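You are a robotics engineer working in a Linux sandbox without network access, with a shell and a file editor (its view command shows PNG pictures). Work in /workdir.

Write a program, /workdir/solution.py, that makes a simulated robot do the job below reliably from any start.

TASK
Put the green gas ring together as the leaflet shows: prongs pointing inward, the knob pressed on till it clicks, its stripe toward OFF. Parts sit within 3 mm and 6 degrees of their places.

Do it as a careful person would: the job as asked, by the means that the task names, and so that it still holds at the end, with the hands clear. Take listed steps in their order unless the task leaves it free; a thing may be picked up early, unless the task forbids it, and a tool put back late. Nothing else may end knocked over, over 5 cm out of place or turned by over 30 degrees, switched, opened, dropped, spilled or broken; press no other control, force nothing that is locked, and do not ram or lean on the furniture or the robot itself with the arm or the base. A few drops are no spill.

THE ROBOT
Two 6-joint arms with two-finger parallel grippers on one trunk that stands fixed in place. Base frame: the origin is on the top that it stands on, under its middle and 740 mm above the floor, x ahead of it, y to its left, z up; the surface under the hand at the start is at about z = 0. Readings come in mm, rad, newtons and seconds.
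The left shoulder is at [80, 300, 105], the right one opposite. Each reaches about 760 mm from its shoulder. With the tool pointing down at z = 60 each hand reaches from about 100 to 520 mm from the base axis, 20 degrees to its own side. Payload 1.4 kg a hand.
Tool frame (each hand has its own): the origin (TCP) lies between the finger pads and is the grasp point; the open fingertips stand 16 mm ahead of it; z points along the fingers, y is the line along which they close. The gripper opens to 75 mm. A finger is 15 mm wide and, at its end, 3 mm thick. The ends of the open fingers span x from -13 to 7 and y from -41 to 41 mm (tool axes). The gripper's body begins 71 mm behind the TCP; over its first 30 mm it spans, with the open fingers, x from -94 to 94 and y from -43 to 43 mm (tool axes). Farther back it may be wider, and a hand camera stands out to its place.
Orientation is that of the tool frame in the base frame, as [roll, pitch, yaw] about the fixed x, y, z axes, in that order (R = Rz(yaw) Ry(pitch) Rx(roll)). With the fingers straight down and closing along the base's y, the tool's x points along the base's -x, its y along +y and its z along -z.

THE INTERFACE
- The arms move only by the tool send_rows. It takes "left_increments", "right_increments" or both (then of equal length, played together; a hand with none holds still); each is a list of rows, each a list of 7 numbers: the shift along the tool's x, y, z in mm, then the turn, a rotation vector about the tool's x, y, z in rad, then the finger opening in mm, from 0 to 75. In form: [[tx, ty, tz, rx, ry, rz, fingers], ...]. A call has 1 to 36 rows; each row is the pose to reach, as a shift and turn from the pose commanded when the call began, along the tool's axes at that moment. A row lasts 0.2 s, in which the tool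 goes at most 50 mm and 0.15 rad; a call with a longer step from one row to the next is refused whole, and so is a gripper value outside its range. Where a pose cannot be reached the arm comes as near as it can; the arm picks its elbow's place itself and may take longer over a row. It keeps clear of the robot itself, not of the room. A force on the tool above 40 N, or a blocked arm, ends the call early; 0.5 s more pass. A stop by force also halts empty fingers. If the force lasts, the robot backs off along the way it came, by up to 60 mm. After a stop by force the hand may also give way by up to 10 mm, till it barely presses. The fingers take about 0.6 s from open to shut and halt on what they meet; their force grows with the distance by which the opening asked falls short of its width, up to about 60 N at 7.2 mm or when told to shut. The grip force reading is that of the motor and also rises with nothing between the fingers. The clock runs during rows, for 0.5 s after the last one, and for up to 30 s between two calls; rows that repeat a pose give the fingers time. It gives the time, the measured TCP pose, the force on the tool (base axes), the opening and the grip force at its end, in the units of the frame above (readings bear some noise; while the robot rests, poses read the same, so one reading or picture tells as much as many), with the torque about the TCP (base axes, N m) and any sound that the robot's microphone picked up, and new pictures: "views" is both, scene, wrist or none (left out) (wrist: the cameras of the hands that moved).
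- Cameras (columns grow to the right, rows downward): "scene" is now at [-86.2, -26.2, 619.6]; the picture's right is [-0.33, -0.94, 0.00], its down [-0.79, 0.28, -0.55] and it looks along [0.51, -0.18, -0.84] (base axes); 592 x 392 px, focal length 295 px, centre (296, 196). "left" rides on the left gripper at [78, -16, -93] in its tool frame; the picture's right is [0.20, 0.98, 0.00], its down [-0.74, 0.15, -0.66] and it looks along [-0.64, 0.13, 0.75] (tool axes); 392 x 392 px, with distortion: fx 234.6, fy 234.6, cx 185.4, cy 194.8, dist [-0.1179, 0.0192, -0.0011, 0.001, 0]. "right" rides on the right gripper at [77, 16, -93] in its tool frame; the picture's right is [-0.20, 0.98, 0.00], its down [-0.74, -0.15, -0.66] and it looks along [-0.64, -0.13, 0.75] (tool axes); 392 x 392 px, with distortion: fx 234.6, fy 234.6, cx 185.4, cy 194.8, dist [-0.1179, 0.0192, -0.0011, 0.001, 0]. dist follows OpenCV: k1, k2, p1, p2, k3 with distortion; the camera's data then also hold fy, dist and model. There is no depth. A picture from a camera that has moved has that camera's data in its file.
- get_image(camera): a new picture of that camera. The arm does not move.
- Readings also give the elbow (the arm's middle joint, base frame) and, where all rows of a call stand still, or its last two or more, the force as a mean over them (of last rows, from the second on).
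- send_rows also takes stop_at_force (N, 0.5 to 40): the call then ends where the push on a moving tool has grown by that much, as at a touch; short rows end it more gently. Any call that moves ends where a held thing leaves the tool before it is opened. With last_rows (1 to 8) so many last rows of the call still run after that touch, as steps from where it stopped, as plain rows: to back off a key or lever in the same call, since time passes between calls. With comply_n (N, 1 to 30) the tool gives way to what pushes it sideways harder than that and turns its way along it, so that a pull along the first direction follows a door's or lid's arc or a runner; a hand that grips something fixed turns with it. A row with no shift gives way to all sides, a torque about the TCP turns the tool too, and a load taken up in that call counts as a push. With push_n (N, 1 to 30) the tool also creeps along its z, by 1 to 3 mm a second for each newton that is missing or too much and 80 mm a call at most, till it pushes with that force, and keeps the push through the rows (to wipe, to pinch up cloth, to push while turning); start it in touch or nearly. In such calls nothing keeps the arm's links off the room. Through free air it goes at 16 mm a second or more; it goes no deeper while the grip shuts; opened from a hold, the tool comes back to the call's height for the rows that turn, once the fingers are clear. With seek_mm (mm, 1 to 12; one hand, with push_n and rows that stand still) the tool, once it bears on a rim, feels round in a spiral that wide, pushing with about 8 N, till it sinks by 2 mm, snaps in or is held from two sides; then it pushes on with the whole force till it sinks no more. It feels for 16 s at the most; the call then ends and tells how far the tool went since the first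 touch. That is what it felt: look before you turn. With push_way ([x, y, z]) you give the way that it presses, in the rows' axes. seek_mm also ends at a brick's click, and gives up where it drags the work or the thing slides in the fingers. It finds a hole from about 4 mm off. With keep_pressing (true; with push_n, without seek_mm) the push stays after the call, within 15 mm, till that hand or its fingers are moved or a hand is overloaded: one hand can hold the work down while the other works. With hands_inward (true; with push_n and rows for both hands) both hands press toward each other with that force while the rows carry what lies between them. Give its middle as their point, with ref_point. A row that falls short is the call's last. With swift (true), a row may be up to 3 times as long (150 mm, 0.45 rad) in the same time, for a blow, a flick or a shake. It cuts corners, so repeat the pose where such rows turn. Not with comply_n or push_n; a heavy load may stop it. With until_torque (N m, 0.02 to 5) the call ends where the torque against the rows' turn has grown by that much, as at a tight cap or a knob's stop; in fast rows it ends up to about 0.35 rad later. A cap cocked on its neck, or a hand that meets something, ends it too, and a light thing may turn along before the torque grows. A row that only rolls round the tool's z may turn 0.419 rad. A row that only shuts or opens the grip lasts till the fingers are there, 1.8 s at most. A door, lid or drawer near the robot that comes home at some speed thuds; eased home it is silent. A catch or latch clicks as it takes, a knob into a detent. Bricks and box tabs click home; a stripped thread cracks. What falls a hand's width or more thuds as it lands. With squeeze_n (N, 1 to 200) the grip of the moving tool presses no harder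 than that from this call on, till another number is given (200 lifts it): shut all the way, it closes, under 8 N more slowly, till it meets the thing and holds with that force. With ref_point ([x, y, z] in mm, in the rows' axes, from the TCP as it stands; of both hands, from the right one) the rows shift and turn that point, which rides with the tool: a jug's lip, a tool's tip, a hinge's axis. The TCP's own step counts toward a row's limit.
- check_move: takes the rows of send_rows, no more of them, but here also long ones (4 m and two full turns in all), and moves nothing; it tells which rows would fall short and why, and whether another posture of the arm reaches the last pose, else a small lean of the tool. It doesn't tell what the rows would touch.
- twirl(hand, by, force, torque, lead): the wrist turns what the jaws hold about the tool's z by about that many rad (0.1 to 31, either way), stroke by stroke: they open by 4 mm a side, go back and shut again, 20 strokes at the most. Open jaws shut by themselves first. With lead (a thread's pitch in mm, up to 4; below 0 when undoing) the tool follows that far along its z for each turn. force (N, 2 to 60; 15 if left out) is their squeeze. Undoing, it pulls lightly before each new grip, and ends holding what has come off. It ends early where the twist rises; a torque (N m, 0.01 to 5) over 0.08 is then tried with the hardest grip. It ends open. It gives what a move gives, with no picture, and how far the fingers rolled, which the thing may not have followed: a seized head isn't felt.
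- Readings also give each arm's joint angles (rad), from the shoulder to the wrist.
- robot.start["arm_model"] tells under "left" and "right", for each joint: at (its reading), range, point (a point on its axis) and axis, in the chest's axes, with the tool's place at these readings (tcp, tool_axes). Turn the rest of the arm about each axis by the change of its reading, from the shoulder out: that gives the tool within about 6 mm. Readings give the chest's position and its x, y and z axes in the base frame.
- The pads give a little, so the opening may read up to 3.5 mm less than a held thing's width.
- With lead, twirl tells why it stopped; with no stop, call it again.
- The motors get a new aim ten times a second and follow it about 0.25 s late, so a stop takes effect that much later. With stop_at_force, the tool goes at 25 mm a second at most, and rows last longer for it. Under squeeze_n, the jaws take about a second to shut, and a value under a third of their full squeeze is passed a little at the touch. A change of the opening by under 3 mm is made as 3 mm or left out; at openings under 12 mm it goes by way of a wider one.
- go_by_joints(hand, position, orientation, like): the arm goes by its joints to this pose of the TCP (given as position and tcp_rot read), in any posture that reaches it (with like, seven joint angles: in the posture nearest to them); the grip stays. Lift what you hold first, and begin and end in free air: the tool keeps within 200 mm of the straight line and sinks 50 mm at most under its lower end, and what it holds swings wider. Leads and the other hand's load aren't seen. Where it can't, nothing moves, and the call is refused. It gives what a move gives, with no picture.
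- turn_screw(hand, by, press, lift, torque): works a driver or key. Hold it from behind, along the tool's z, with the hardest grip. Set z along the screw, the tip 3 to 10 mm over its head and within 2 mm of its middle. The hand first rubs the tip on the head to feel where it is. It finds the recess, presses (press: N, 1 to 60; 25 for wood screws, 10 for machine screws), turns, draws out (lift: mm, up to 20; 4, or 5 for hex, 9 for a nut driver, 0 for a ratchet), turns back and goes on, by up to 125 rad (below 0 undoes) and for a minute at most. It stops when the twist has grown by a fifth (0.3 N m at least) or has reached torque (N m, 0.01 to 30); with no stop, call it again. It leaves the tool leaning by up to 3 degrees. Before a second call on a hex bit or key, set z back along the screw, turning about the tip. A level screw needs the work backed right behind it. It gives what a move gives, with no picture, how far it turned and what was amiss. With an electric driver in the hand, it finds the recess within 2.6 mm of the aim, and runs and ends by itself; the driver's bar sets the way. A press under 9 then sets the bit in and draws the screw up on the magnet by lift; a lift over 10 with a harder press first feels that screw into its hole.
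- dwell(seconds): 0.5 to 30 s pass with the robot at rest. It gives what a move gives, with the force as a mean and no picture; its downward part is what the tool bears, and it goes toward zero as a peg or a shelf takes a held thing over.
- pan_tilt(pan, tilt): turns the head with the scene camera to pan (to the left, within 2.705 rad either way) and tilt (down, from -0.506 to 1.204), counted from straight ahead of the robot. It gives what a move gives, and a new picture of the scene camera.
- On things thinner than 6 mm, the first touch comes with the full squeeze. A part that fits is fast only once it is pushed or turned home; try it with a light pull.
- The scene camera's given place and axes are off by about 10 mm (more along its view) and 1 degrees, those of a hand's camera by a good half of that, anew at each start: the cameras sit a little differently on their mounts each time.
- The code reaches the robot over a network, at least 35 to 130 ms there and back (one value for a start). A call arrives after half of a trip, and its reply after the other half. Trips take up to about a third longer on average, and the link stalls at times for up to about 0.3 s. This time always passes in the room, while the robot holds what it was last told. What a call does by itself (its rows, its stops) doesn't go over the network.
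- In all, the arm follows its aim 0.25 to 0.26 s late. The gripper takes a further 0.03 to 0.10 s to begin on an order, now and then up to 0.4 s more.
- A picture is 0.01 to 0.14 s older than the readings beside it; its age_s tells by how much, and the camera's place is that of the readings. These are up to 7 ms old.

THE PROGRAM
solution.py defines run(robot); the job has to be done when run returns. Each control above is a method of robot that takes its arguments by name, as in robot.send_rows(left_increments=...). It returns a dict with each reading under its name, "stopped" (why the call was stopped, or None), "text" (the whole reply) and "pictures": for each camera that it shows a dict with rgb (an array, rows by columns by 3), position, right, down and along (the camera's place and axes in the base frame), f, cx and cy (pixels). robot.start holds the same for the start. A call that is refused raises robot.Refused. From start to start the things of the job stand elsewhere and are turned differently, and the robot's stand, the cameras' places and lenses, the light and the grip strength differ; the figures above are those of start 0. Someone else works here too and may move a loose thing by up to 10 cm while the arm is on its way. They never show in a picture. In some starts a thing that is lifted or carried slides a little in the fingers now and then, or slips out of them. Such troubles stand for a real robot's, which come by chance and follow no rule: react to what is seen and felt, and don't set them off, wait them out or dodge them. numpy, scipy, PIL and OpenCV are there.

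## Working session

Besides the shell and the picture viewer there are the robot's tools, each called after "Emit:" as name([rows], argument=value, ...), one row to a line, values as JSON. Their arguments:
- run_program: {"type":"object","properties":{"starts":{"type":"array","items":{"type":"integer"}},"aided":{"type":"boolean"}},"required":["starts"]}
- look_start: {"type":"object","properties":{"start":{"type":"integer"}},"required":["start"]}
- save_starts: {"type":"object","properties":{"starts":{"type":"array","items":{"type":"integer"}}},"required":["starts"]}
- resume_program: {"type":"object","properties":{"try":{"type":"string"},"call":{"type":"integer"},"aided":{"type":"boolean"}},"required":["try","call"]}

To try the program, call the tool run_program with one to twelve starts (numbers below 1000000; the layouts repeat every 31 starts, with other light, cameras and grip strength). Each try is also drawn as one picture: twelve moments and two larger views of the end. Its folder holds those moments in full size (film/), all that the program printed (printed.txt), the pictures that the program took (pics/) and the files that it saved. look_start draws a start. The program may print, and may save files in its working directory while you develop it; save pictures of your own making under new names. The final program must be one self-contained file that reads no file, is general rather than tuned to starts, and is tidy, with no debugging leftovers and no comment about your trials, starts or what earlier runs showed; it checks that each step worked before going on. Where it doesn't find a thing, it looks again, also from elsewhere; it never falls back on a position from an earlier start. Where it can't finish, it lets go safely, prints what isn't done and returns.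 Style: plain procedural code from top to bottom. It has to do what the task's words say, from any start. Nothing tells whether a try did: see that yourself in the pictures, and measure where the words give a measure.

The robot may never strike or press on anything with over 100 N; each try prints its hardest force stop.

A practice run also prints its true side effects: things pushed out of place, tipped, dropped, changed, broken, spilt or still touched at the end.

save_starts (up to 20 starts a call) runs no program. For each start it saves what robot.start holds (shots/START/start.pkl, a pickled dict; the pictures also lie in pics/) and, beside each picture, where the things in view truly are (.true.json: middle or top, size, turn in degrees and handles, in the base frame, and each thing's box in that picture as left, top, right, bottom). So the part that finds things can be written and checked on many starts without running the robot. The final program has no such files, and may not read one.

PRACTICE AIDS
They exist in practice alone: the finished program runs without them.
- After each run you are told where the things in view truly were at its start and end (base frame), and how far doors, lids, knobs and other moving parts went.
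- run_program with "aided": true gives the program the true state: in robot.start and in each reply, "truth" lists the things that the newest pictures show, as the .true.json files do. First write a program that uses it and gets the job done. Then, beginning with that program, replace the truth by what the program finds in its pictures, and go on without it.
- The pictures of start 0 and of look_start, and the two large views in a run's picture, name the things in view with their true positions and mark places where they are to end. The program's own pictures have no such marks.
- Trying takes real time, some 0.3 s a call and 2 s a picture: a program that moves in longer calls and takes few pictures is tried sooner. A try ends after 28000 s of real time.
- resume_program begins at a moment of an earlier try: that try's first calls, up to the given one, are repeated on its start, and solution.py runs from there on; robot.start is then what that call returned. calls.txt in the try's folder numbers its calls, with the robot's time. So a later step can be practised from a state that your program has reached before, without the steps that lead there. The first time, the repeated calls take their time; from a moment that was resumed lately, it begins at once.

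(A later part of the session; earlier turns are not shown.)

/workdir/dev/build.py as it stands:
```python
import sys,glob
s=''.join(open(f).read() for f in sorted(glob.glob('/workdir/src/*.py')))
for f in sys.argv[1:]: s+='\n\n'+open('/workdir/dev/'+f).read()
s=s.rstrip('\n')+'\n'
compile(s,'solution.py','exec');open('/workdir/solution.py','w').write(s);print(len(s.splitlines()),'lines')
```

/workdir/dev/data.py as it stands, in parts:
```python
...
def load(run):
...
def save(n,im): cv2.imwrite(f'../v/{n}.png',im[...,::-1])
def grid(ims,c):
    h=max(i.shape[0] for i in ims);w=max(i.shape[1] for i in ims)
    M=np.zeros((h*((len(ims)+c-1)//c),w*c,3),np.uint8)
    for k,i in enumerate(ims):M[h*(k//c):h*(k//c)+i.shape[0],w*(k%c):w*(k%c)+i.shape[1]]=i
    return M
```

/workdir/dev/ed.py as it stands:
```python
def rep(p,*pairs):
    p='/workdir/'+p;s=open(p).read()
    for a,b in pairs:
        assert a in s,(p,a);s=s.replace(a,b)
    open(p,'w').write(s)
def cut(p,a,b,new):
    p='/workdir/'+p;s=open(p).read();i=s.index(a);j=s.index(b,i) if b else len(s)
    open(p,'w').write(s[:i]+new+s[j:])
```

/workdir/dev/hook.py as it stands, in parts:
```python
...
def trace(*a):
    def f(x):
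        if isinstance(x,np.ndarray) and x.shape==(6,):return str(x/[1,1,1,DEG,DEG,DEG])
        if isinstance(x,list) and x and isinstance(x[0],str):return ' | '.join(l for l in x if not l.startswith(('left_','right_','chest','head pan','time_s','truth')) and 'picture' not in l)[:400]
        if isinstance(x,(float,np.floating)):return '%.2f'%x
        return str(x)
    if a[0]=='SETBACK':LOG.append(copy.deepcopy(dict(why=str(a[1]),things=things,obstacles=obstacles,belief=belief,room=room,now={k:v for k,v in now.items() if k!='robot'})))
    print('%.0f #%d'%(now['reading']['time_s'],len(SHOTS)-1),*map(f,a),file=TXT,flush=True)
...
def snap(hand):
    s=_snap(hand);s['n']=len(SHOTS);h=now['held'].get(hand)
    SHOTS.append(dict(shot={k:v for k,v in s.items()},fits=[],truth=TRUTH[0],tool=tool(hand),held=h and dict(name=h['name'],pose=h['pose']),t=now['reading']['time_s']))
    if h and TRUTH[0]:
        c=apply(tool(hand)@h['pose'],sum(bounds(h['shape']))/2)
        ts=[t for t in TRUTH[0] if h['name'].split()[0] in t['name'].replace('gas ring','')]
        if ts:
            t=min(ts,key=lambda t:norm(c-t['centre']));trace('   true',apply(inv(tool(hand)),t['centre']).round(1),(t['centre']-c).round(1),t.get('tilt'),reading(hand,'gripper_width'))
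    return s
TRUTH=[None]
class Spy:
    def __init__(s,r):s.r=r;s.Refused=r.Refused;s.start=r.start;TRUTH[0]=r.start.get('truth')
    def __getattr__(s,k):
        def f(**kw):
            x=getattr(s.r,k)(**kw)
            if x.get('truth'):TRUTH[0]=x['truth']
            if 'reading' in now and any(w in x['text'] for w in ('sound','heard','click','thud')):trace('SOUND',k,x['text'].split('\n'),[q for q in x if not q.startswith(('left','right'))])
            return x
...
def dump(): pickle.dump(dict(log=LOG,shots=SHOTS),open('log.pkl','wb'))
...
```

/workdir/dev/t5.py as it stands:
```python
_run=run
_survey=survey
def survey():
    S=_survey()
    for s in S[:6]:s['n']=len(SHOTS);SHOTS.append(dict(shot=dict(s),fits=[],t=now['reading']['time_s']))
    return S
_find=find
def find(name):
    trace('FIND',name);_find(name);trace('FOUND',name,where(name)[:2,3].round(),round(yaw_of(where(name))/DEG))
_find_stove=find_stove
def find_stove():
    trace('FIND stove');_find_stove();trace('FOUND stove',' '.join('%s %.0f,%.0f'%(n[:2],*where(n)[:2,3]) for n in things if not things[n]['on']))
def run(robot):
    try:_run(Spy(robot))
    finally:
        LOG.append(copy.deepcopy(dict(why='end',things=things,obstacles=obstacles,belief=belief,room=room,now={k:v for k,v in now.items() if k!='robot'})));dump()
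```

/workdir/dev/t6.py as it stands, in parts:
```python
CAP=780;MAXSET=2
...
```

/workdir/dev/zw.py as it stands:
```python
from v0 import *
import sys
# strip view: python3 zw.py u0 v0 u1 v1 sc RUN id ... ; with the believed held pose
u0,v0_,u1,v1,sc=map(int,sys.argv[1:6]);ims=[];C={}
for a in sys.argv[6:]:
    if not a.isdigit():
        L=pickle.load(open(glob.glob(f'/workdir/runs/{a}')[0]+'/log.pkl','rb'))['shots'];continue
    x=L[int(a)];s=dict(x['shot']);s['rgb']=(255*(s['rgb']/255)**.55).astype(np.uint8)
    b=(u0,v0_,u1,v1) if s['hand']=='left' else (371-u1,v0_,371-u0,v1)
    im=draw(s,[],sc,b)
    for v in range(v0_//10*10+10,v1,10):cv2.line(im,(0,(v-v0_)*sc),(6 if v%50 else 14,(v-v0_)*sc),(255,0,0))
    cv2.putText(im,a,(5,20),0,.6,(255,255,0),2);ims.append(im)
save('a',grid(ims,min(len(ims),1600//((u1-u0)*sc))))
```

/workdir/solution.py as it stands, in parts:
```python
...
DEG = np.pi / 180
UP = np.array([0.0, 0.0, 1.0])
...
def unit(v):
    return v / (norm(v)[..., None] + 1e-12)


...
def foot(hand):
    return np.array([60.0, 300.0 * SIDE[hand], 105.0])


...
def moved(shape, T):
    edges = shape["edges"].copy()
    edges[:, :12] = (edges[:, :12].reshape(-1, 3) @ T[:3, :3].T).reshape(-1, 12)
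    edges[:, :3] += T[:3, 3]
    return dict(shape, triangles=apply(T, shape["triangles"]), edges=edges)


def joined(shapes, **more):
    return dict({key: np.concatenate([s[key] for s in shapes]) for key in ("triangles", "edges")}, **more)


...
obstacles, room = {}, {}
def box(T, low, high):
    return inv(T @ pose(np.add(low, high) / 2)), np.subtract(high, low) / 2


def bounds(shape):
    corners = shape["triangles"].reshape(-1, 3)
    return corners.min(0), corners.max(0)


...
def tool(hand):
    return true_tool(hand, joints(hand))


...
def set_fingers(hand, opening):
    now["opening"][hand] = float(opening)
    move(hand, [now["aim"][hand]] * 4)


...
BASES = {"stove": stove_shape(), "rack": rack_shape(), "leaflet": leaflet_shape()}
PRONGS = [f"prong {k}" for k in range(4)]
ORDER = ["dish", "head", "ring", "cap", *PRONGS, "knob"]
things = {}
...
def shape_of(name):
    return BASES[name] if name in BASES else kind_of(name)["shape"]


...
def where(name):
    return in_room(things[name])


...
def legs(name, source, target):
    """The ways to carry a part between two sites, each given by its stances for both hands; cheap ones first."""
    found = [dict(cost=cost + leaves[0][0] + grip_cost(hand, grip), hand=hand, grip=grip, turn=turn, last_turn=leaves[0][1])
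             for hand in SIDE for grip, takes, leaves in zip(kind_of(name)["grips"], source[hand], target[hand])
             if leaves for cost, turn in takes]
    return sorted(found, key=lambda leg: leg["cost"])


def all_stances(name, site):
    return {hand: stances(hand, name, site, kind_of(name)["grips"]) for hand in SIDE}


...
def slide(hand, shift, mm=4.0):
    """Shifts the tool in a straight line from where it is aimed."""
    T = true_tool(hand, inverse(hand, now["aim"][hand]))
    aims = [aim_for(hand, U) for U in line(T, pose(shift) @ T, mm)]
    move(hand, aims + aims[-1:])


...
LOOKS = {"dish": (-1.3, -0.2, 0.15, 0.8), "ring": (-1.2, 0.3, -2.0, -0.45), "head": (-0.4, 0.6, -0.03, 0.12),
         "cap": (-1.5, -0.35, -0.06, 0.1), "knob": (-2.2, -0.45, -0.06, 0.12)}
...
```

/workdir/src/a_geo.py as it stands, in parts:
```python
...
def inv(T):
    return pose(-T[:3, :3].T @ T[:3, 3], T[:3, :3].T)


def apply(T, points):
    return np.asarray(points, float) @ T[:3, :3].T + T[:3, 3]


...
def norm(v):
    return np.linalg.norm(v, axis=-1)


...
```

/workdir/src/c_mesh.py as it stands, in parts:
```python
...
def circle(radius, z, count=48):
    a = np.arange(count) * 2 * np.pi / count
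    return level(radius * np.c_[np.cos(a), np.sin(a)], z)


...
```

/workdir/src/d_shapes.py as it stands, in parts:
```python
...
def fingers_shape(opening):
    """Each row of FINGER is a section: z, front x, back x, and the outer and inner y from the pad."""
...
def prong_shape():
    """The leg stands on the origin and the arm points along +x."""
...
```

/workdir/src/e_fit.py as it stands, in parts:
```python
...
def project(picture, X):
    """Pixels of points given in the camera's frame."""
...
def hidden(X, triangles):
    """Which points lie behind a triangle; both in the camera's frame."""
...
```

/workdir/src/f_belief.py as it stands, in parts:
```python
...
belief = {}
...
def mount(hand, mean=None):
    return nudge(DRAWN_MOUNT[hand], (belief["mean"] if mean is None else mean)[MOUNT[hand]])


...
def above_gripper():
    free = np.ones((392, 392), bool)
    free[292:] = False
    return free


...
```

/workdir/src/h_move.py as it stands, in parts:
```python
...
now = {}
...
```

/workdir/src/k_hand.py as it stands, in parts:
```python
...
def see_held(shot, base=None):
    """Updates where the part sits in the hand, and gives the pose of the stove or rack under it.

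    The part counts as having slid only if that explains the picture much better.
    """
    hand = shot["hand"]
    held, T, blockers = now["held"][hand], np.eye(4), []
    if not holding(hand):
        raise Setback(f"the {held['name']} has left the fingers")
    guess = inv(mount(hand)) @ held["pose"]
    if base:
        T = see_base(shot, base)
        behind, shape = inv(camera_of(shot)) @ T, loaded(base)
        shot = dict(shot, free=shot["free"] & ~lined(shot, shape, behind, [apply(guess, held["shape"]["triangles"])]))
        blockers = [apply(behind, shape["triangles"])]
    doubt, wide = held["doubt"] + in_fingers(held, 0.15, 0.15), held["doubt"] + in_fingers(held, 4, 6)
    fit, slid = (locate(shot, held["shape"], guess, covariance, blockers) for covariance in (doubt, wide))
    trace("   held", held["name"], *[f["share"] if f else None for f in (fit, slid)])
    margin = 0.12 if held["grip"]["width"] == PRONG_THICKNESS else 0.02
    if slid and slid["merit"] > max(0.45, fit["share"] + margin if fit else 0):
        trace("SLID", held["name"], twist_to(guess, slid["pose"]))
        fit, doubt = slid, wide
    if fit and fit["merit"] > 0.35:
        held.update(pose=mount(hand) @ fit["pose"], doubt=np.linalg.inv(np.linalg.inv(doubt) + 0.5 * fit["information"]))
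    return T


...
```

```bash
cd /workdir/dev; export OMP_NUM_THREADS=1; python3 - <<'E'
from ed import *
rep('dev/hook.py',("            x=getattr(s.r,k)(**kw)\n","            if time.time()-T0>CAP or now.get('setbacks',0)>=MAXSET:raise Abort()\n            x=getattr(s.r,k)(**kw)\n"),
("TRUTH=[None]\n","TRUTH=[None];T0=time.time();CAP=1700;MAXSET=6\nclass Abort(Exception):pass\n"))
rep('dev/t5.py',("    try:_run(Spy(robot))\n","    global T0\n    T0=time.time()\n    try:_run(Spy(robot))\n    except Abort:print('aborted',round(time.time()-T0))\n"),
("    finally:\n","    finally:\n        trace('real',round(time.time()-T0),'cpu',round(time.process_time()))\n"))
E
ls -l --time-style=full-iso -d ../runs/023*; ls ../runs/023_start32; for s in 32 34 47 48; do echo == $s; grep -E " (LEG|true|after|align) " ../runs/023_start$s/trace.txt | awk '$3=="LEG"{printf "\n%s %s %s %s:",$2,$6,$8,$10} $3=="true"{s=$0; sub(/.*\] \[/,"[",s); gsub(/ +/," ",s); sub(/ [0-9.]+$/,"",s); printf " %s",s} $3=="after"{s=$0;sub(/.*\[/,"",s);split(s,a," ");printf " AFTER %s",a[3]}'; done
```

```text
drwxr-xr-x 4 agent agent 4096 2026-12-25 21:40:29.985994112 +0000 ../runs/023_start32
drwxr-xr-x 4 agent agent 4096 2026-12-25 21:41:36.369991130 +0000 ../runs/023_start34
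drwxr-xr-x 4 agent agent 4096 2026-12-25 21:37:55.802001036 +0000 ../runs/023_start47
drwxr-xr-x 4 agent agent 4096 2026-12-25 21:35:34.378007387 +0000 ../runs/023_start48
calls.txt
film
film.png
pics
printed.txt
solution.py
trace.txt
== 32

#13 left 0 stove: AFTER 0.11
#25 left 23 stove: AFTER -0.29
#34 left 0 stove: AFTER -0.4
#45 left 0 stove: AFTER 1.22
#56 left 8 stove: AFTER 0.53== 34

#14 right 16 stove: AFTER -0.14
#24 left 16 stove: AFTER -0.14
#34 right 16 stove: AFTER 0.65
#43 left 8 stove: AFTER -1.29
#54 right 16 stove: AFTER 10.38
#67 left 8 stove: AFTER -0.98
#76 right 16 stove: AFTER -0.62== 47

#9 left 0 stove: AFTER 0.52
#19 left 8 stove: AFTER -0.83
#29 left -19 stove: AFTER -0.24
#38 left 0 stove: AFTER -0.28
#47 left 8 stove: AFTER -0.42== 48

#9 right -19 stove: AFTER 1.82
#19 right 16 stove: AFTER 16.2 AFTER 16.
```

```bash
cd /workdir/runs; ls 023_start48/pics | tail -8; ls 023_start48/pics | wc -l; cat 023_start48/pics/$(ls 023_start48/pics | grep json | tail -1) | cut -c1-900; echo; tail -32 023_start48/trace.txt | grep -v "  fit" | cut -c1-170;  awk '{n=substr($2,2)+0; if(n>=54&&n<=67)print}' 023_start34/trace.txt | grep -v -E "  fit|settle" | cut -c1-170
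```

```text
127_right.json
127_right.png
129_right.json
129_right.png
133_right.json
133_right.png
137_right.json
137_right.png
78
{"position": [343.9, -120.0, 195.4], "right": [0.0949, 0.9922, 0.0809], "down": [0.4817, -0.1168, 0.8685], "along": [0.8712, -0.0435, -0.4891], "f": 234.6, "cx": 185.4, "cy": 194.8, "fy": 234.6, "dist": [-0.1179, 0.0192, -0.0011, 0.001, 0], "model": "radial", "age_s": 0.017}

159 #18 placed prong 1 0.63 160 [ 0.12  0.01  1.33 -0.18  0.64 -0.46] 
163 #19 LEG prong 1 right 8.74 16 6 stove [ 62. -62.]
168 #19      settle [-0.33 -1.49 -1.73] [-0.   -0.09 -0.2   0.12 -0.25  0.05] 0.04
172 #19      settle [ 0.07 -0.49 -1.25] [ 0.01 -0.05 -0.11  0.05 -0.14  0.02] 0.04
176 #20      settle [-0.49 -0.17  0.12] [ 0.   -0.1  -0.06  0.04 -0.14 -0.11] 0.04
180 #22 grip prong 1 [ 0.48  1.02 -0.63 -0.63  0.18 -0.06]
188 #24 align prong 1 [ 3.91  5.1  56.76  0.64 -0.38 -0.72]
193 #24      settle [ 1.12 -0.58  3.87] [-0.03 -0.41  0.   -0.07 -0.1  -0.16] 0.13
193 #25 align prong 1 [ 1.75 -1.83 25.2   0.12 -0.87  0.27]
197 #25      settle [ 1.47 -0.31  1.72] [-0.08 -0.51 -0.02 -0.15 -0.06 -0.1 ] 0.15
201 #25      settle [-0.08  0.01  1.92] [-0.09 -0.48 -0.28  0.08 -0.08 -0.1 ] 0.15
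205 #25      settle [ 1.03  0.39 -0.58] [-0.06 -0.37 -0.39  0.05 -0.02 -0.05] 0.15
209 #25      settle [-0.28  0.64 -1.38] [-0.03 -0.24 -0.43  0.09 -0.04 -0.  ] 0.15
209 #26 align prong 1 [ 0.01  1.18 19.79 -0.08  0.16 -0.1 ]
213 #26      settle [-0.08  0.12 -0.58] [ 0.   -0.29 -0.29 -0.02  0.02  0.03] 0.15
213 #27 align prong 1 [-0.34 -0.48 18.97 -0.03 -0.05  0.16]
217 #27 press right joints allow a turn about the tool's z of: [1.745, -2.443]
218 #28 after prong 1 [-0.1  -0.43 16.2  -0.27  0.85  0.12]
235 #28 press right joints allow a turn about the tool's z of: [1.745, -2.443] | the right tool went since the first touch: [-0.1, -0.3, -0.4]
236 #29 after prong 1 [-2.14 -0.16 16.   -0.37  3.11  0.62]
438 #54 LEG prong 2 right 6.77 16 6 stove [-62. -62.]
455 #56 grip prong 2 [ 0.79  0.43 -1.64  0.17  0.94 -0.18]
463 #58 align prong 2 [-1.34  0.93 54.92  0.54  0.23  0.21]
467 #59 align prong 2 [-1.45  0.03 24.76 -0.54  1.1   0.04]
484 #60 align prong 2 [-2.24  0.14 19.86 -0.12  0.25  0.13]
500 #61 align prong 2 [-2.21 -0.32 18.03 -0.1   0.33  0.04]
516 #62 align prong 2 [-2.13 -0.18 17.78 -0.17  0.52  0.28]
532 #63 align prong 2 [-2.11 -0.47 19.88 -0.12  0.39  0.02]
549 #64 align prong 2 [-2.08 -0.5  18.49 -0.09  0.3  -0.11]
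568 #64 press right joints allow a turn about the tool's z of: [1.571, -2.618]
569 #65 after prong 2 [-2.1  -0.47 10.38  0.15 -0.3   0.25]
573 #66 placed prong 2 0.79 143 [ 0.81 -0.26 -0.49  0.01  0.41 -0.17] 
588 #67 LEG prong 2 left 6.55 8 6 stove [-62.  62.]
```

```bash
cd /workdir/dev; cat > t7.py <<'E'
CAP=540;MAXSET=3
ORDER[:]=PRONGS
_begin=begin
def begin(robot):
    _begin(robot);now['lost']-={'leaflet',*LOOKS}
def see_held(shot, base=None):
    return np.eye(4)
def plan_prong():
    best=None
    for name in [n for n in PRONGS if n in obstacles]:
        o=all_stances(name,things[name]);L=legs(name,o,o)
        L=sorted(L,key=lambda l:l['cost']-4*(20<abs(np.arcsin(l['grip']['pose'][2,0])/DEG)<30))
        if L and (best is None or L[0]['cost']<best[2][0]['cost']):best=name,things[name],L
    return best
def put(hand, site):
    held=now['held'][hand];trace('T',tool(hand)[:3,2].round(2),tool(hand)[:3,0].round(2))
    try:
        slide(hand,30*UP,8)
    except Setback:pass
    d=unit((foot(hand)-tool(hand)[:3,3])*[1,1,0])*40
    for k in range(9):
        slide(hand,d,5);slide(hand,-d,5);snap(hand)
    now['held'].pop(hand);set_fingers(hand,30);snap(hand)
    things[held['name']]=dict(pose=np.eye(4),on='stove')
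def final_check():return True
def loaded(base, but=None):
    return joined([BASES[base]] + [moved(shape_of(n), t["pose"]) for n, t in things.items() if t["on"] == base and n != but and n in obstacles],mix=BASES[base]["mix"])
def note(name, T, on=None):
    things[name] = dict(pose=T, on=on)
    now["last place"][name] = where(name)[:3, 3] * [1, 1, 0]
    for each in [name] + [n for n in things if things[n]["on"] == name and name!='stove']:
        low, high = bounds(shape_of(each))
        pad = [0, 5, 0] if each.startswith("prong") else 0
        obstacles[each] = box(where(each), low - pad, high + pad)
E
python3 - <<'E'
from ed import *
rep('dev/hook.py',("t.get('tilt'),reading","t.get('tilt'),t.get('yaw'),reading"))
s=open('/workdir/dev/t7.py').read()
s=s.replace("now['held'].pop(hand);set_fingers(hand,30);snap(hand)\n","""now['held'].pop(hand)
    for _ in range(1):
        try:slide(hand,d*2.5,8);set_fingers(hand,30)
        except Setback:pass
    snap(hand);trace('DROP',[t for t in TRUTH[0] if 'prong' in t['name']])
""")
open('/workdir/dev/t7.py','w').write(s)
E
python3 build.py hook.py t5.py t7.py; grep -n "Abort" ../solution.py
```

```text
1863 lines
1773:class Abort(Exception):pass
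1778:            if time.time()-T0>CAP or now.get('setbacks',0)>=MAXSET:raise Abort()
1820:    except Abort:print('aborted',round(time.time()-T0))
```

Emit:
run_program(starts=[32,34,48], aided=true)

```text
start 32: the program ran to its end; ended at 251 s after 133 calls; force stops 0; side effects: none; picture: runs/024_start32/film.png
truly, at the start (base frame, mm): gas ring body middle [327.0, 528.0, 37.0], turned -89.0 degrees; enamel drip dish middle [315.0, 819.0, 10.0], turned -108.0 degrees; burner head middle [77.0, 610.0, 16.0], turned 156.0 degrees; brass flame ring middle [101.0, 763.0, 7.0], turned -13.0 degrees; burner cap middle [241.0, 231.0, 8.0], turned -26.0 degrees; iron pot prong middle [379.0, 329.0, 44.0], turned -166.0 degrees; iron pot prong middle [388.0, 290.0, 44.0], turned -166.0 degrees; iron pot prong middle [398.0, 251.0, 44.0], turned -166.0 degrees; iron pot prong middle [407.0, 212.0, 44.0], turned -166.0 degrees; gas ring knob middle [231.0, 343.0, 14.0], turned -137.0 degrees; support rack middle [373.0, 265.0, 12.0], turned -76.0 degrees; long side board middle [335.0, -352.0, 40.0], turned -180.0 degrees; long side board middle [335.0, -394.0, 40.0], turned -180.0 degrees; long board rack middle [335.0, -373.0, 10.0], turned -90.0 degrees; press bar middle [380.0, -185.0, 7.0], turned -90.0 degrees; leaflet middle [569.0, -185.0, 133.0], turned -90.0 degrees
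truly, at the end (base frame, mm): gas ring body middle [327.0, 528.0, 37.0], turned -89.0 degrees; enamel drip dish middle [315.0, 819.0, 10.0], turned -108.0 degrees; burner head middle [77.0, 610.0, 16.0], turned 156.0 degrees; brass flame ring middle [101.0, 763.0, 7.0], turned -13.0 degrees; burner cap middle [241.0, 230.0, 8.0], turned -26.0 degrees; iron pot prong middle [378.0, 328.0, 44.0], turned -167.0 degrees; iron pot prong middle [388.0, 290.0, 44.0], turned -167.0 degrees; iron pot prong middle [397.0, 251.0, 44.0], turned -167.0 degrees; iron pot prong middle [301.0, 208.0, 31.0], turned 14.0 degrees; gas ring knob middle [231.0, 343.0, 14.0], turned -137.0 degrees; support rack middle [373.0, 265.0, 12.0], turned -77.0 degrees; wooden plunger middle [370.0, 15.0, 29.0], turned -90.0 degrees; drain plate middle [275.0, 15.0, 6.0], turned -90.0 degrees; rubber buffer middle [197.0, 45.0, 8.0], turned 90.0 degrees; long side board middle [335.0, -394.0, 40.0], turned -180.0 degrees; long side board middle [335.0, -352.0, 40.0], turned -180.0 degrees
aborted 297

start 34: the program ran to its end; ended at 413 s after 246 calls; force stops 0; side effects: none; picture: runs/024_start34/film.png
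truly, at the start (base frame, mm): gas ring body middle [331.0, 110.0, 37.0], turned -96.0 degrees; enamel drip dish middle [413.0, 429.0, 10.0], turned -134.0 degrees; burner head middle [243.0, 321.0, 16.0], turned 0.0 degrees; brass flame ring middle [160.0, 298.0, 7.0], turned -14.0 degrees; burner cap middle [163.0, -98.0, 8.0], turned -157.0 degrees; iron pot prong middle [309.0, -92.0, 44.0], turned -155.0 degrees; iron pot prong middle [325.0, -128.0, 44.0], turned -155.0 degrees; iron pot prong middle [342.0, -165.0, 44.0], turned -155.0 degrees; iron pot prong middle [359.0, -201.0, 44.0], turned -155.0 degrees; gas ring knob middle [450.0, -138.0, 14.0], turned -106.0 degrees; wooden plunger middle [370.0, -385.0, 29.0], turned -90.0 degrees; drain plate middle [275.0, -385.0, 6.0], turned -90.0 degrees; support rack middle [316.0, -155.0, 12.0], turned -65.0 degrees; rubber buffer middle [197.0, -355.0, 8.0], turned 90.0 degrees; leaflet middle [605.0, 75.0, 133.0], turned -90.0 degrees; press bar middle [380.0, -585.0, 7.0], turned -90.0 degrees
truly, at the end (base frame, mm): gas ring body middle [331.0, 110.0, 37.0], turned -96.0 degrees; enamel drip dish middle [413.0, 429.0, 10.0], turned -134.0 degrees; burner cap middle [163.0, -98.0, 8.0], turned -157.0 degrees; iron pot prong middle [259.0, -146.0, 15.0], turned -155.0 degrees; iron pot prong middle [275.0, -167.0, 15.0], turned -154.0 degrees; iron pot prong middle [255.0, -207.0, 34.0], turned -155.0 degrees; iron pot prong middle [216.0, -255.0, 31.0], turned 26.0 degrees; gas ring knob middle [450.0, -138.0, 14.0], turned -106.0 degrees; rubber buffer middle [197.0, -420.0, 8.0], turned 90.0 degrees; rubber buffer middle [197.0, -355.0, 8.0], turned 90.0 degrees; drain plate middle [275.0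, -385.0, 6.0], turned -90.0 degrees; tofu press base middle [255.0, -585.0, 67.0], turned -90.0 degrees; wooden plunger middle [370.0, -385.0, 29.0], turned -90.0 degrees; support rack middle [313.0, -156.0, 12.0], turned -66.0 degrees; press bar middle [380.0, -585.0, 7.0], turned -90.0 degrees; tomato cup middle [175.0, 765.0, 21.0], turned -76.0 degrees
The gas ring is put together.

start 48: the program ran to its end; ended at 422 s after 239 calls; force stops 0; side effects: gr finger3 is still touched; picture: runs/024_start48/film.png
truly, at the start (base frame, mm): gas ring body middle [361.0, -138.0, 37.0], turned -42.0 degrees; enamel drip dish middle [138.0, 113.0, 10.0], turned -142.0 degrees; burner head middle [263.0, 40.0, 16.0], turned -61.0 degrees; brass flame ring middle [184.0, -27.0, 7.0], turned -124.0 degrees; burner cap middle [395.0, -484.0, 8.0], turned -123.0 degrees; iron pot prong middle [534.0, -208.0, 44.0], turned -116.0 degrees; iron pot prong middle [570.0, -225.0, 44.0], turned -116.0 degrees; iron pot prong middle [606.0, -243.0, 44.0], turned -116.0 degrees; iron pot prong middle [642.0, -261.0, 44.0], turned -116.0 degrees; gas ring knob middle [379.0, -379.0, 14.0], turned -64.0 degrees; support rack middle [579.0, -252.0, 12.0], turned -26.0 degrees; rubber buffer middle [602.0, -536.0, 8.0], turned 135.0 degrees; leaflet middle [548.0, 49.0, 133.0], turned -42.0 degrees; drain plate middle [679.0, -502.0, 6.0], turned -45.0 degrees; wooden plunger middle [746.0, -435.0, 29.0], turned -45.0 degrees
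truly, at the end (base frame, mm): gas ring body middle [361.0, -138.0, 37.0], turned -42.0 degrees; enamel drip dish middle [138.0, 113.0, 10.0], turned -142.0 degrees; burner head middle [263.0, 40.0, 16.0], turned -61.0 degrees; brass flame ring middle [184.0, -27.0, 7.0], turned -124.0 degrees; burner cap middle [395.0, -484.0, 8.0], turned -123.0 degrees; iron pot prong middle [433.0, -222.0, 34.0], turned -117.0 degrees; iron pot prong middle [465.0, -238.0, 34.0], turned -117.0 degrees; iron pot prong middle [507.0, -236.0, 15.0], turned -112.0 degrees; iron pot prong middle [109.0, -403.0, 152.0], turned -158.0 degrees; gas ring knob middle [379.0, -379.0, 14.0], turned -64.0 degrees; leaflet middle [-103.0, 674.0, 133.0], turned -45.0 degrees; tomato cup middle [-205.0, 240.0, 21.0], turned -31.0 degrees; bean cup middle [-276.0, 304.0, 21.0], turned -39.0 degrees
The gas ring is put together.
```

```bash
cd /workdir/runs; for s in 32 34 48; do echo == $s; grep -E " (LEG|true|T|SETBACK|STOP|real|SOUND) " 024_start$s/trace.txt | sed -E 's/ +/ /g; s/\] \[[^]]*\]( [0-9-]+ [0-9.-]+ [0-9.]+)$/]\1/' | cut -c1-110; done; grep -h DROP 024_start34/trace.txt | tail -1 | cut -c1-1200
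```

```text
== 32
25 #7 SETBACK lost sight of the stove
148 #23 LEG prong 2 left 7.18 23 6 rack [ 0. -20.]
161 #26 true [-14.9 -11.4 39.2] 2 -166.00 5.70
161 #26 T [ 0.36 0.11 -0.93] [-0.9 -0.23 -0.38]
168 #27 true [-15.6 -11.2 39. ] 2 -166.00 5.70
173 #28 true [-15.1 -11.4 38.4] 2 -166.00 5.70
178 #29 true [-14.8 -11.7 38.9] 2 -166.00 5.70
182 #30 true [-15.1 -12.1 39.4] 2 -166.00 5.70
187 #31 true [-14.6 -12. 39. ] 2 -166.00 5.70
192 #32 true [-15.1 -12.2 39. ] 2 -166.00 5.70
197 #33 true [-14.3 -12.2 38.8] 2 -166.00 5.70
202 #34 true [-15.4 -12. 38.3] 2 -166.00 5.70
207 #35 true [-14.8 -11.7 38.3] 2 -166.00 5.70
216 #37 LEG prong 3 left 6.31 23 6 rack [ 0. -60.]
229 #40 SETBACK lost sight of the rack
241 #42 LEG prong 3 left 6.54 29 6 rack [ 0. -60.]
251 #44 SETBACK lost sight of the prong 3
251 #44 real 297 cpu 114
== 34
124 #20 LEG prong 0 right 7.22 23 6 rack [ 0. 60.]
141 #23 true [-15.6 -1.1 37.4] 2 -155.00 5.50
141 #23 T [ 0.34 0.15 -0.93] [-0.84 -0.39 -0.37]
147 #24 true [-15.8 -1.6 37.8] 2 -155.00 5.50
152 #25 true [-15.3 -0.6 37.1] 2 -155.00 5.50
157 #26 true [-15.6 -1.1 37. ] 2 -155.00 5.50
162 #27 true [-15.9 -1.6 37.3] 2 -155.00 5.50
167 #28 true [-15.8 -0.6 37.5] 2 -155.00 5.50
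172 #29 true [-15.9 -1.2 37.6] 2 -155.00 5.50
177 #30 true [-15.8 -0.7 37.4] 2 -155.00 5.50
182 #31 true [-15.5 -0.8 36.9] 2 -155.00 5.50
186 #32 true [-15.3 -1.6 37.4] 2 -155.00 5.50
196 #34 LEG prong 1 right 7.25 23 6 rack [ 0. 20.]
208 #37 true [-10.3 -0. 54.8] 1 -155.00 4.90
208 #37 T [ 0.34 0.16 -0.93] [-0.84 -0.39 -0.38]
215 #38 true [-10.3 0.4 54.3] 1 -155.00 4.90
220 #39 true [-10.7 -0.6 54.8] 1 -155.00 4.90
224 #40 true [-11.2 -0.2 54.3] 1 -155.00 4.90
229 #41 true [-10.9 0.3 54.3] 1 -155.00 4.90
234 #42 true [-11.1 -0.8 55.1] 1 -155.00 4.90
239 #43 true [-10.8 0.1 55.1] 1 -155.00 4.90
244 #44 true [-10.5 0. 53.8] 1 -155.00 4.90
249 #45 true [-11.2 -0.6 54.4] 1 -155.00 4.90
254 #46 true [-10.4 -1.4 54.3] 1 -155.00 4.90
263 #48 LEG prong 2 right 7.29 23 6 rack [ 0. -20.]
281 #51 true [-14.3 -0.4 36.9] 2 -155.00 5.50
281 #51 T [ 0.33 0.15 -0.93] [-0.84 -0.4 -0.37]
287 #52 true [-14.2 0.6 37. ] 2 -155.00 5.50
292 #53 true [-14.7 -0. 36.5] 2 -155.00 5.50
297 #54 true [-15.2 -0.3 37. ] 2 -155.00 5.50
302 #55 true [-15.2 -0.8 36.6] 2 -155.00 5.50
307 #56 true [-14.4 -0.3 36.7] 2 -155.00 5.50
312 #57 true [-14.8 -0. 37.1] 2 -155.00 5.50
317 #58 true [-14.9 0. 36.7] 2 -155.00 5.50
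322 #59 true [-15. -0.5 36.9] 2 -155.00 5.50
326 #60 true [-14.3 0.4 37.1] 2 -155.00 5.50
336 #62 LEG prong 3 right 6.37 23 6 rack [ 0. -60.]
357 #66 true [-14.7 -0.7 37.7] 2 -155.00 5.50
357 #66 T [ 0.33 0.16 -0.93] [-0.84 -0.4 -0.37]
364 #67 true [-14.7 0. 37.3] 2 -155.00 5.50
369 #68 true [-14.7 -0.5 37.2] 2 -155.00 5.50
374 #69 true [-14.3 -0.5 37.5] 2 -155.00 5.50
379 #70 true [-14.1 -0.1 37.7] 2 -155.00 5.50
384 #71 true [-14.5 -0.1 37.5] 2 -155.00 5.50
388 #72 true [-15.2 -0.2 37.2] 2 -155.00 5.50
393 #73 true [-14.7 0.1 37.2] 2 -155.00 5.50
398 #74 true [-14.9 0.2 38.2] 2 -155.00 5.50
403 #75 true [-14.4 -0.5 37.4] 2 -155.00 5.50
413 #76 real 423 cpu 78
== 48
92 #15 LEG prong 0 right 8.02 29 6 rack [ 0. 60.]
128 #19 true [-12.1 0.3 40.5] 0 -117.00 5.50
128 #19 T [ 0.22 0.43 -0.88] [-0.41 -0.78 -0.48]
135 #20 true [-12.6 -0.1 40.5] 1 -117.00 5.50
140 #21 true [-11.8 0.2 40. ] 1 -117.00 5.50
145 #22 true [-11.9 -0.4 40.3] 1 -117.00 5.50
150 #23 true [-11.7 -0.4 39.9] 1 -117.00 5.50
154 #24 true [-12.1 -0.2 39.9] 1 -117.00 5.50
160 #25 true [-12.3 0. 40. ] 1 -117.00 5.50
164 #26 true [-12.1 -0.3 40.5] 1 -117.00 5.50
170 #27 true [-12. -0.6 40.4] 1 -117.00 5.50
174 #28 true [-11.8 -0.1 40.8] 1 -117.00 5.50
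188 #30 LEG prong 1 right 8.39 -27 6 rack [ 0. 20.]
206 #34 true [12.3 -1.5 39.8] 1 -116.00 5.50
206 #34 T [ 0.2 0.41 -0.89] [0.41 0.79 0.45]
213 #35 true [ 7.9 -0.3 41.5] 4 -116.00 5.50
218 #36 true [ 7.7 0.1 41.7] 4 -116.00 5.50
224 #37 true [ 8.1 0.3 41.2] 4 -116.00 5.50
229 #38 true [ 8.2 0.1 41.3] 4 -116.00 5.50
234 #39 true [ 8.2 0.1 41.9] 4 -117.00 5.50
238 #40 true [ 7.5 -0. 42.1] 4 -117.00 5.50
243 #41 true [ 7.9 -0.2 41. ] 4 -117.00 5.50
248 #42 true [ 7.9 0. 41.1] 4 -117.00 5.50
253 #43 true [ 7.4 -0.3 41.4] 4 -117.00 5.50
263 #45 LEG prong 2 right 9.61 -27 6 rack [ 0. -20.]
285 #48 true [12.5 -0.1 37.8] 1 -116.00 5.50
285 #48 T [ 0.21 0.4 -0.89] [0.4 0.79 0.46]
292 #49 true [11.2 0.8 37.5] 1 -116.00 5.50
296 #50 true [11.1 0.7 37.5] 2 -116.00 5.50
301 #51 true [11.3 0. 38.3] 2 -116.00 5.50
306 #52 true [11. 1. 37.4] 2 -116.00 5.50
311 #53 true [11.1 1. 37.5] 1 -116.00 5.50
316 #54 true [11.6 0.6 37.7] 2 -116.00 5.50
321 #55 true [10.5 0.5 38.2] 2 -116.00 5.50
326 #56 true [10.9 0.9 38. ] 2 -116.00 5.50
331 #57 true [10.5 0.7 38.1] 1 -116.00 5.50
343 #59 LEG prong 3 right 24.26 39 62 rack [ 0. -60.]
365 #63 true [17.5 7.2 30.2] 1 -116.00 61.20
365 #63 T [ 0.57 -0.29 -0.77] [-0.69 0.35 -0.63]
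371 #64 true [18.2 7.4 29.1] 0 -116.00 61.20
376 #65 true [18.6 8.3 29.2] 1 -116.00 61.20
381 #66 true [17.9 8.3 29.2] 1 -116.00 61.20
386 #67 true [17. 7. 28.1] 1 -116.00 61.20
391 #68 true [18.7 7.8 29. ] 0 -116.00 61.20
396 #69 true [18.7 8.2 28.9] 1 -116.00 61.20
401 #70 true [18.3 8.5 29.3] 1 -116.00 61.20
406 #71 true [17.8 8.2 28.5] 1 -116.00 61.20
411 #72 true [18.3 8.3 28.9] 1 -116.00 61.20
422 #73 real 423 cpu 73
408 #76 DROP [{'name': 'iron pot prong', 'centre': [259.0, -146.0, 15.0], 'size': [62.0, 6.0, 68.0], 'yaw': -155.0, 'tilt': 49, 'foot_top_z': [-31.0, 60.0]}, {'name': 'iron pot prong', 'centre': [275.0, -167.0, 15.0], 'size': [62.0, 6.0, 68.0], 'yaw': -154.0, 'tilt': 49, 'foot_top_z': [-31.0, 60.0]}, {'name': 'iron pot prong', 'centre': [255.0, -207.0, 34.0], 'size': [62.0, 6.0, 68.0], 'yaw': -155.0, 'tilt': 0, 'foot_top_z': [0.0, 68.0]}, {'name': 'iron pot prong', 'centre': [216.0, -255.0, 31.0], 'size': [62.0, 6.0, 68.0], 'yaw': 26.0, 'tilt': 90, 'foot_top_z': [0.0, 62.0]}]
```

```bash
cd /workdir/dev; export OMP_NUM_THREADS=1 OPENBLAS_NUM_THREADS=1; cat > mkh.py <<'E'
from v0 import *
G=[]
for r in sorted(glob.glob('/workdir/runs/02[124]*')):
    d=pickle.load(open(r+'/log.pkl','rb'));B=d['log'][-1]['belief'];cur=None
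    for i,x in enumerate(d['shots']):
        h=x.get('held')
        if not h or not h['name'].startswith('prong') or x['shot']['opening']>10:
            if 'hand' in x['shot']:cur=None
            continue
        s={k:v for k,v in x['shot'].items() if isinstance(k,str)}
        if cur is None:cur=dict(run=r.split('/')[-1].replace('start',''),first=i,pose=h['pose'],belief=B,shots=[]);G.append(cur)
        if len(cur['shots'])>=(12 if '024' not in r else 3):continue
        f=x['fits'][0] if x['fits'] else None
        base=(f['shape'],f['fit']['pose']) if f and f['fit'] else None
        t=None
        if x['truth']:
            c=apply(x['tool']@h['pose'],[20,0,34]);t=min([t for t in x['truth'] if 'prong' in t['name']],key=lambda t:norm(c-t['centre']))
        cur['shots'].append(dict(i=i,shot=s,tool=x['tool'],base=base,truth=t))
pickle.dump(G,open('held.pkl','wb'))
for k,g in enumerate(G):
    T=inv(g['pose']);print(k,g['run'],g['first'],len(g['shots']),g['shots'][0]['shot']['hand'][0],'arm' if T[0,0]>0 else 'back',round(-np.arcsin(T[2,0])/DEG),end=' | ')
E
python3 mkh.py; python3 zw.py 140 40 215 290 2 024_start34 23 24 37 38 51 024_start48 19 20 34 35 48
```

```text
0 021_17 61 6 r back 23 | 1 021_17 71 5 r back 34 | 2 021_18 70 5 l back 9 | 3 021_18 95 5 l back 9 | 4 021_26 54 5 r back 17 | 5 021_26 62 5 r back 16 | 6 021_3 80 6 r back 24 | 7 022_32 95 5 l back -9 | 8 022_32 104 7 l arm 29 | 9 022_32 116 7 l back -9 | 10 022_32 128 12 l back -9 | 11 022_34 82 5 r back 17 | 12 022_34 92 12 l arm 16 | 13 022_47 83 5 l back 8 | 14 022_47 93 12 l arm 8 | 15 022_48 68 6 r back 23 | 16 022_48 79 5 r arm 16 | 17 022_48 88 6 r arm -19 | 18 022_48 98 5 r arm 8 | 19 022_48 108 12 r back 46 | 20 022_49 62 6 l back 9 | 21 022_49 73 5 l arm 0 | 22 022_49 82 5 l back 9 | 23 022_49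 91 5 l arm 8 | 24 022_49 100 5 l back 9 | 25 022_49 109 5 l back 8 | 26 022_57 69 5 r back 16 | 27 022_57 78 6 r arm 16 | 28 022_57 88 6 r back 16 | 29 022_57 98 5 r arm 8 | 30 022_57 107 5 r back 15 | 31 022_57 117 5 r back 23 | 32 024_32 26 3 l back 24 | 33 024_34 23 3 r back 24 | 34 024_34 37 3 r back 24 | 35 024_34 51 3 r back 23 | 36 024_34 66 3 r back 24 | 37 024_48 19 3 r back 29 | 38 024_48 34 3 r arm -27 | 39 024_48 48 3 r arm -27 | 
```

View /workdir/v/a.png

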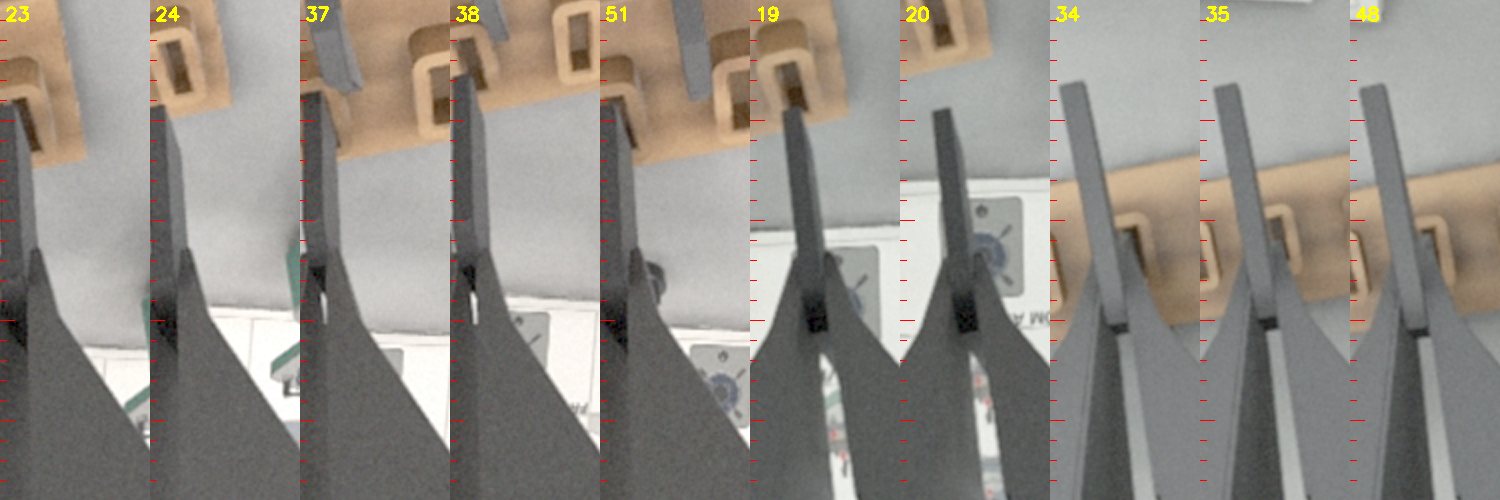

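```bash
cd /workdir/dev; export OMP_NUM_THREADS=1 OPENBLAS_NUM_THREADS=1; cat > h1.py <<'E'
from v0 import *
import sys
G=pickle.load(open('held.pkl','rb'))
# unrolled strips: brightness along the rim of the prong for the no-slide pose
ims=[]
for k in map(int,sys.argv[1:]):
    g=G[k];belief.update(g['belief'])
    for x in [g['shots'][1],g['shots'][-1]]:
        s=dict(x['shot']);hand=s['hand'];M=inv(mount(hand));T=M@g['pose']
        s['free']=above_gripper();s['rgb']=(255*np.clip(s['rgb']/170,0,1)**.7).astype(np.uint8)
        u=int(project(s,apply(M,[0,0,0]))[0]);sc=3
        im=cv2.resize(s['rgb'],None,fx=sc,fy=sc,interpolation=cv2.INTER_CUBIC)
        bl=[apply(M,fingers_shape(s['opening'])['triangles']),apply(T,prong_shape()['triangles'])]
        for c in [(-10.8, 0), (10.8, 0), (10.8, 55), (51.1, 63.8), (51.1, 68), (-4.6, 68), (-10.8, 57.8)]:
            X=apply(T,[(c[0],y,c[1]) for y in (-2.9,0,2.9)]);h=hidden(X,np.concatenate(bl))
            for (a,b),hh in zip(project(s,X),h):
                if not hh:cv2.circle(im,(int((a+.5)*sc),int((b+.5)*sc)),1,(255,0,0),-1)
        im=np.ascontiguousarray(im[40*sc:260*sc,(u-22)*sc:(u+22)*sc]);cv2.putText(im,f"{k}:{x['i']}",(5,20),0,.6,(255,255,0),2);ims.append(im)
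save('a',grid(ims,12))
E
python3 h1.py 0 2 7 9 10 11 13 15 19 20 26 31
```

```text
(no output)
```

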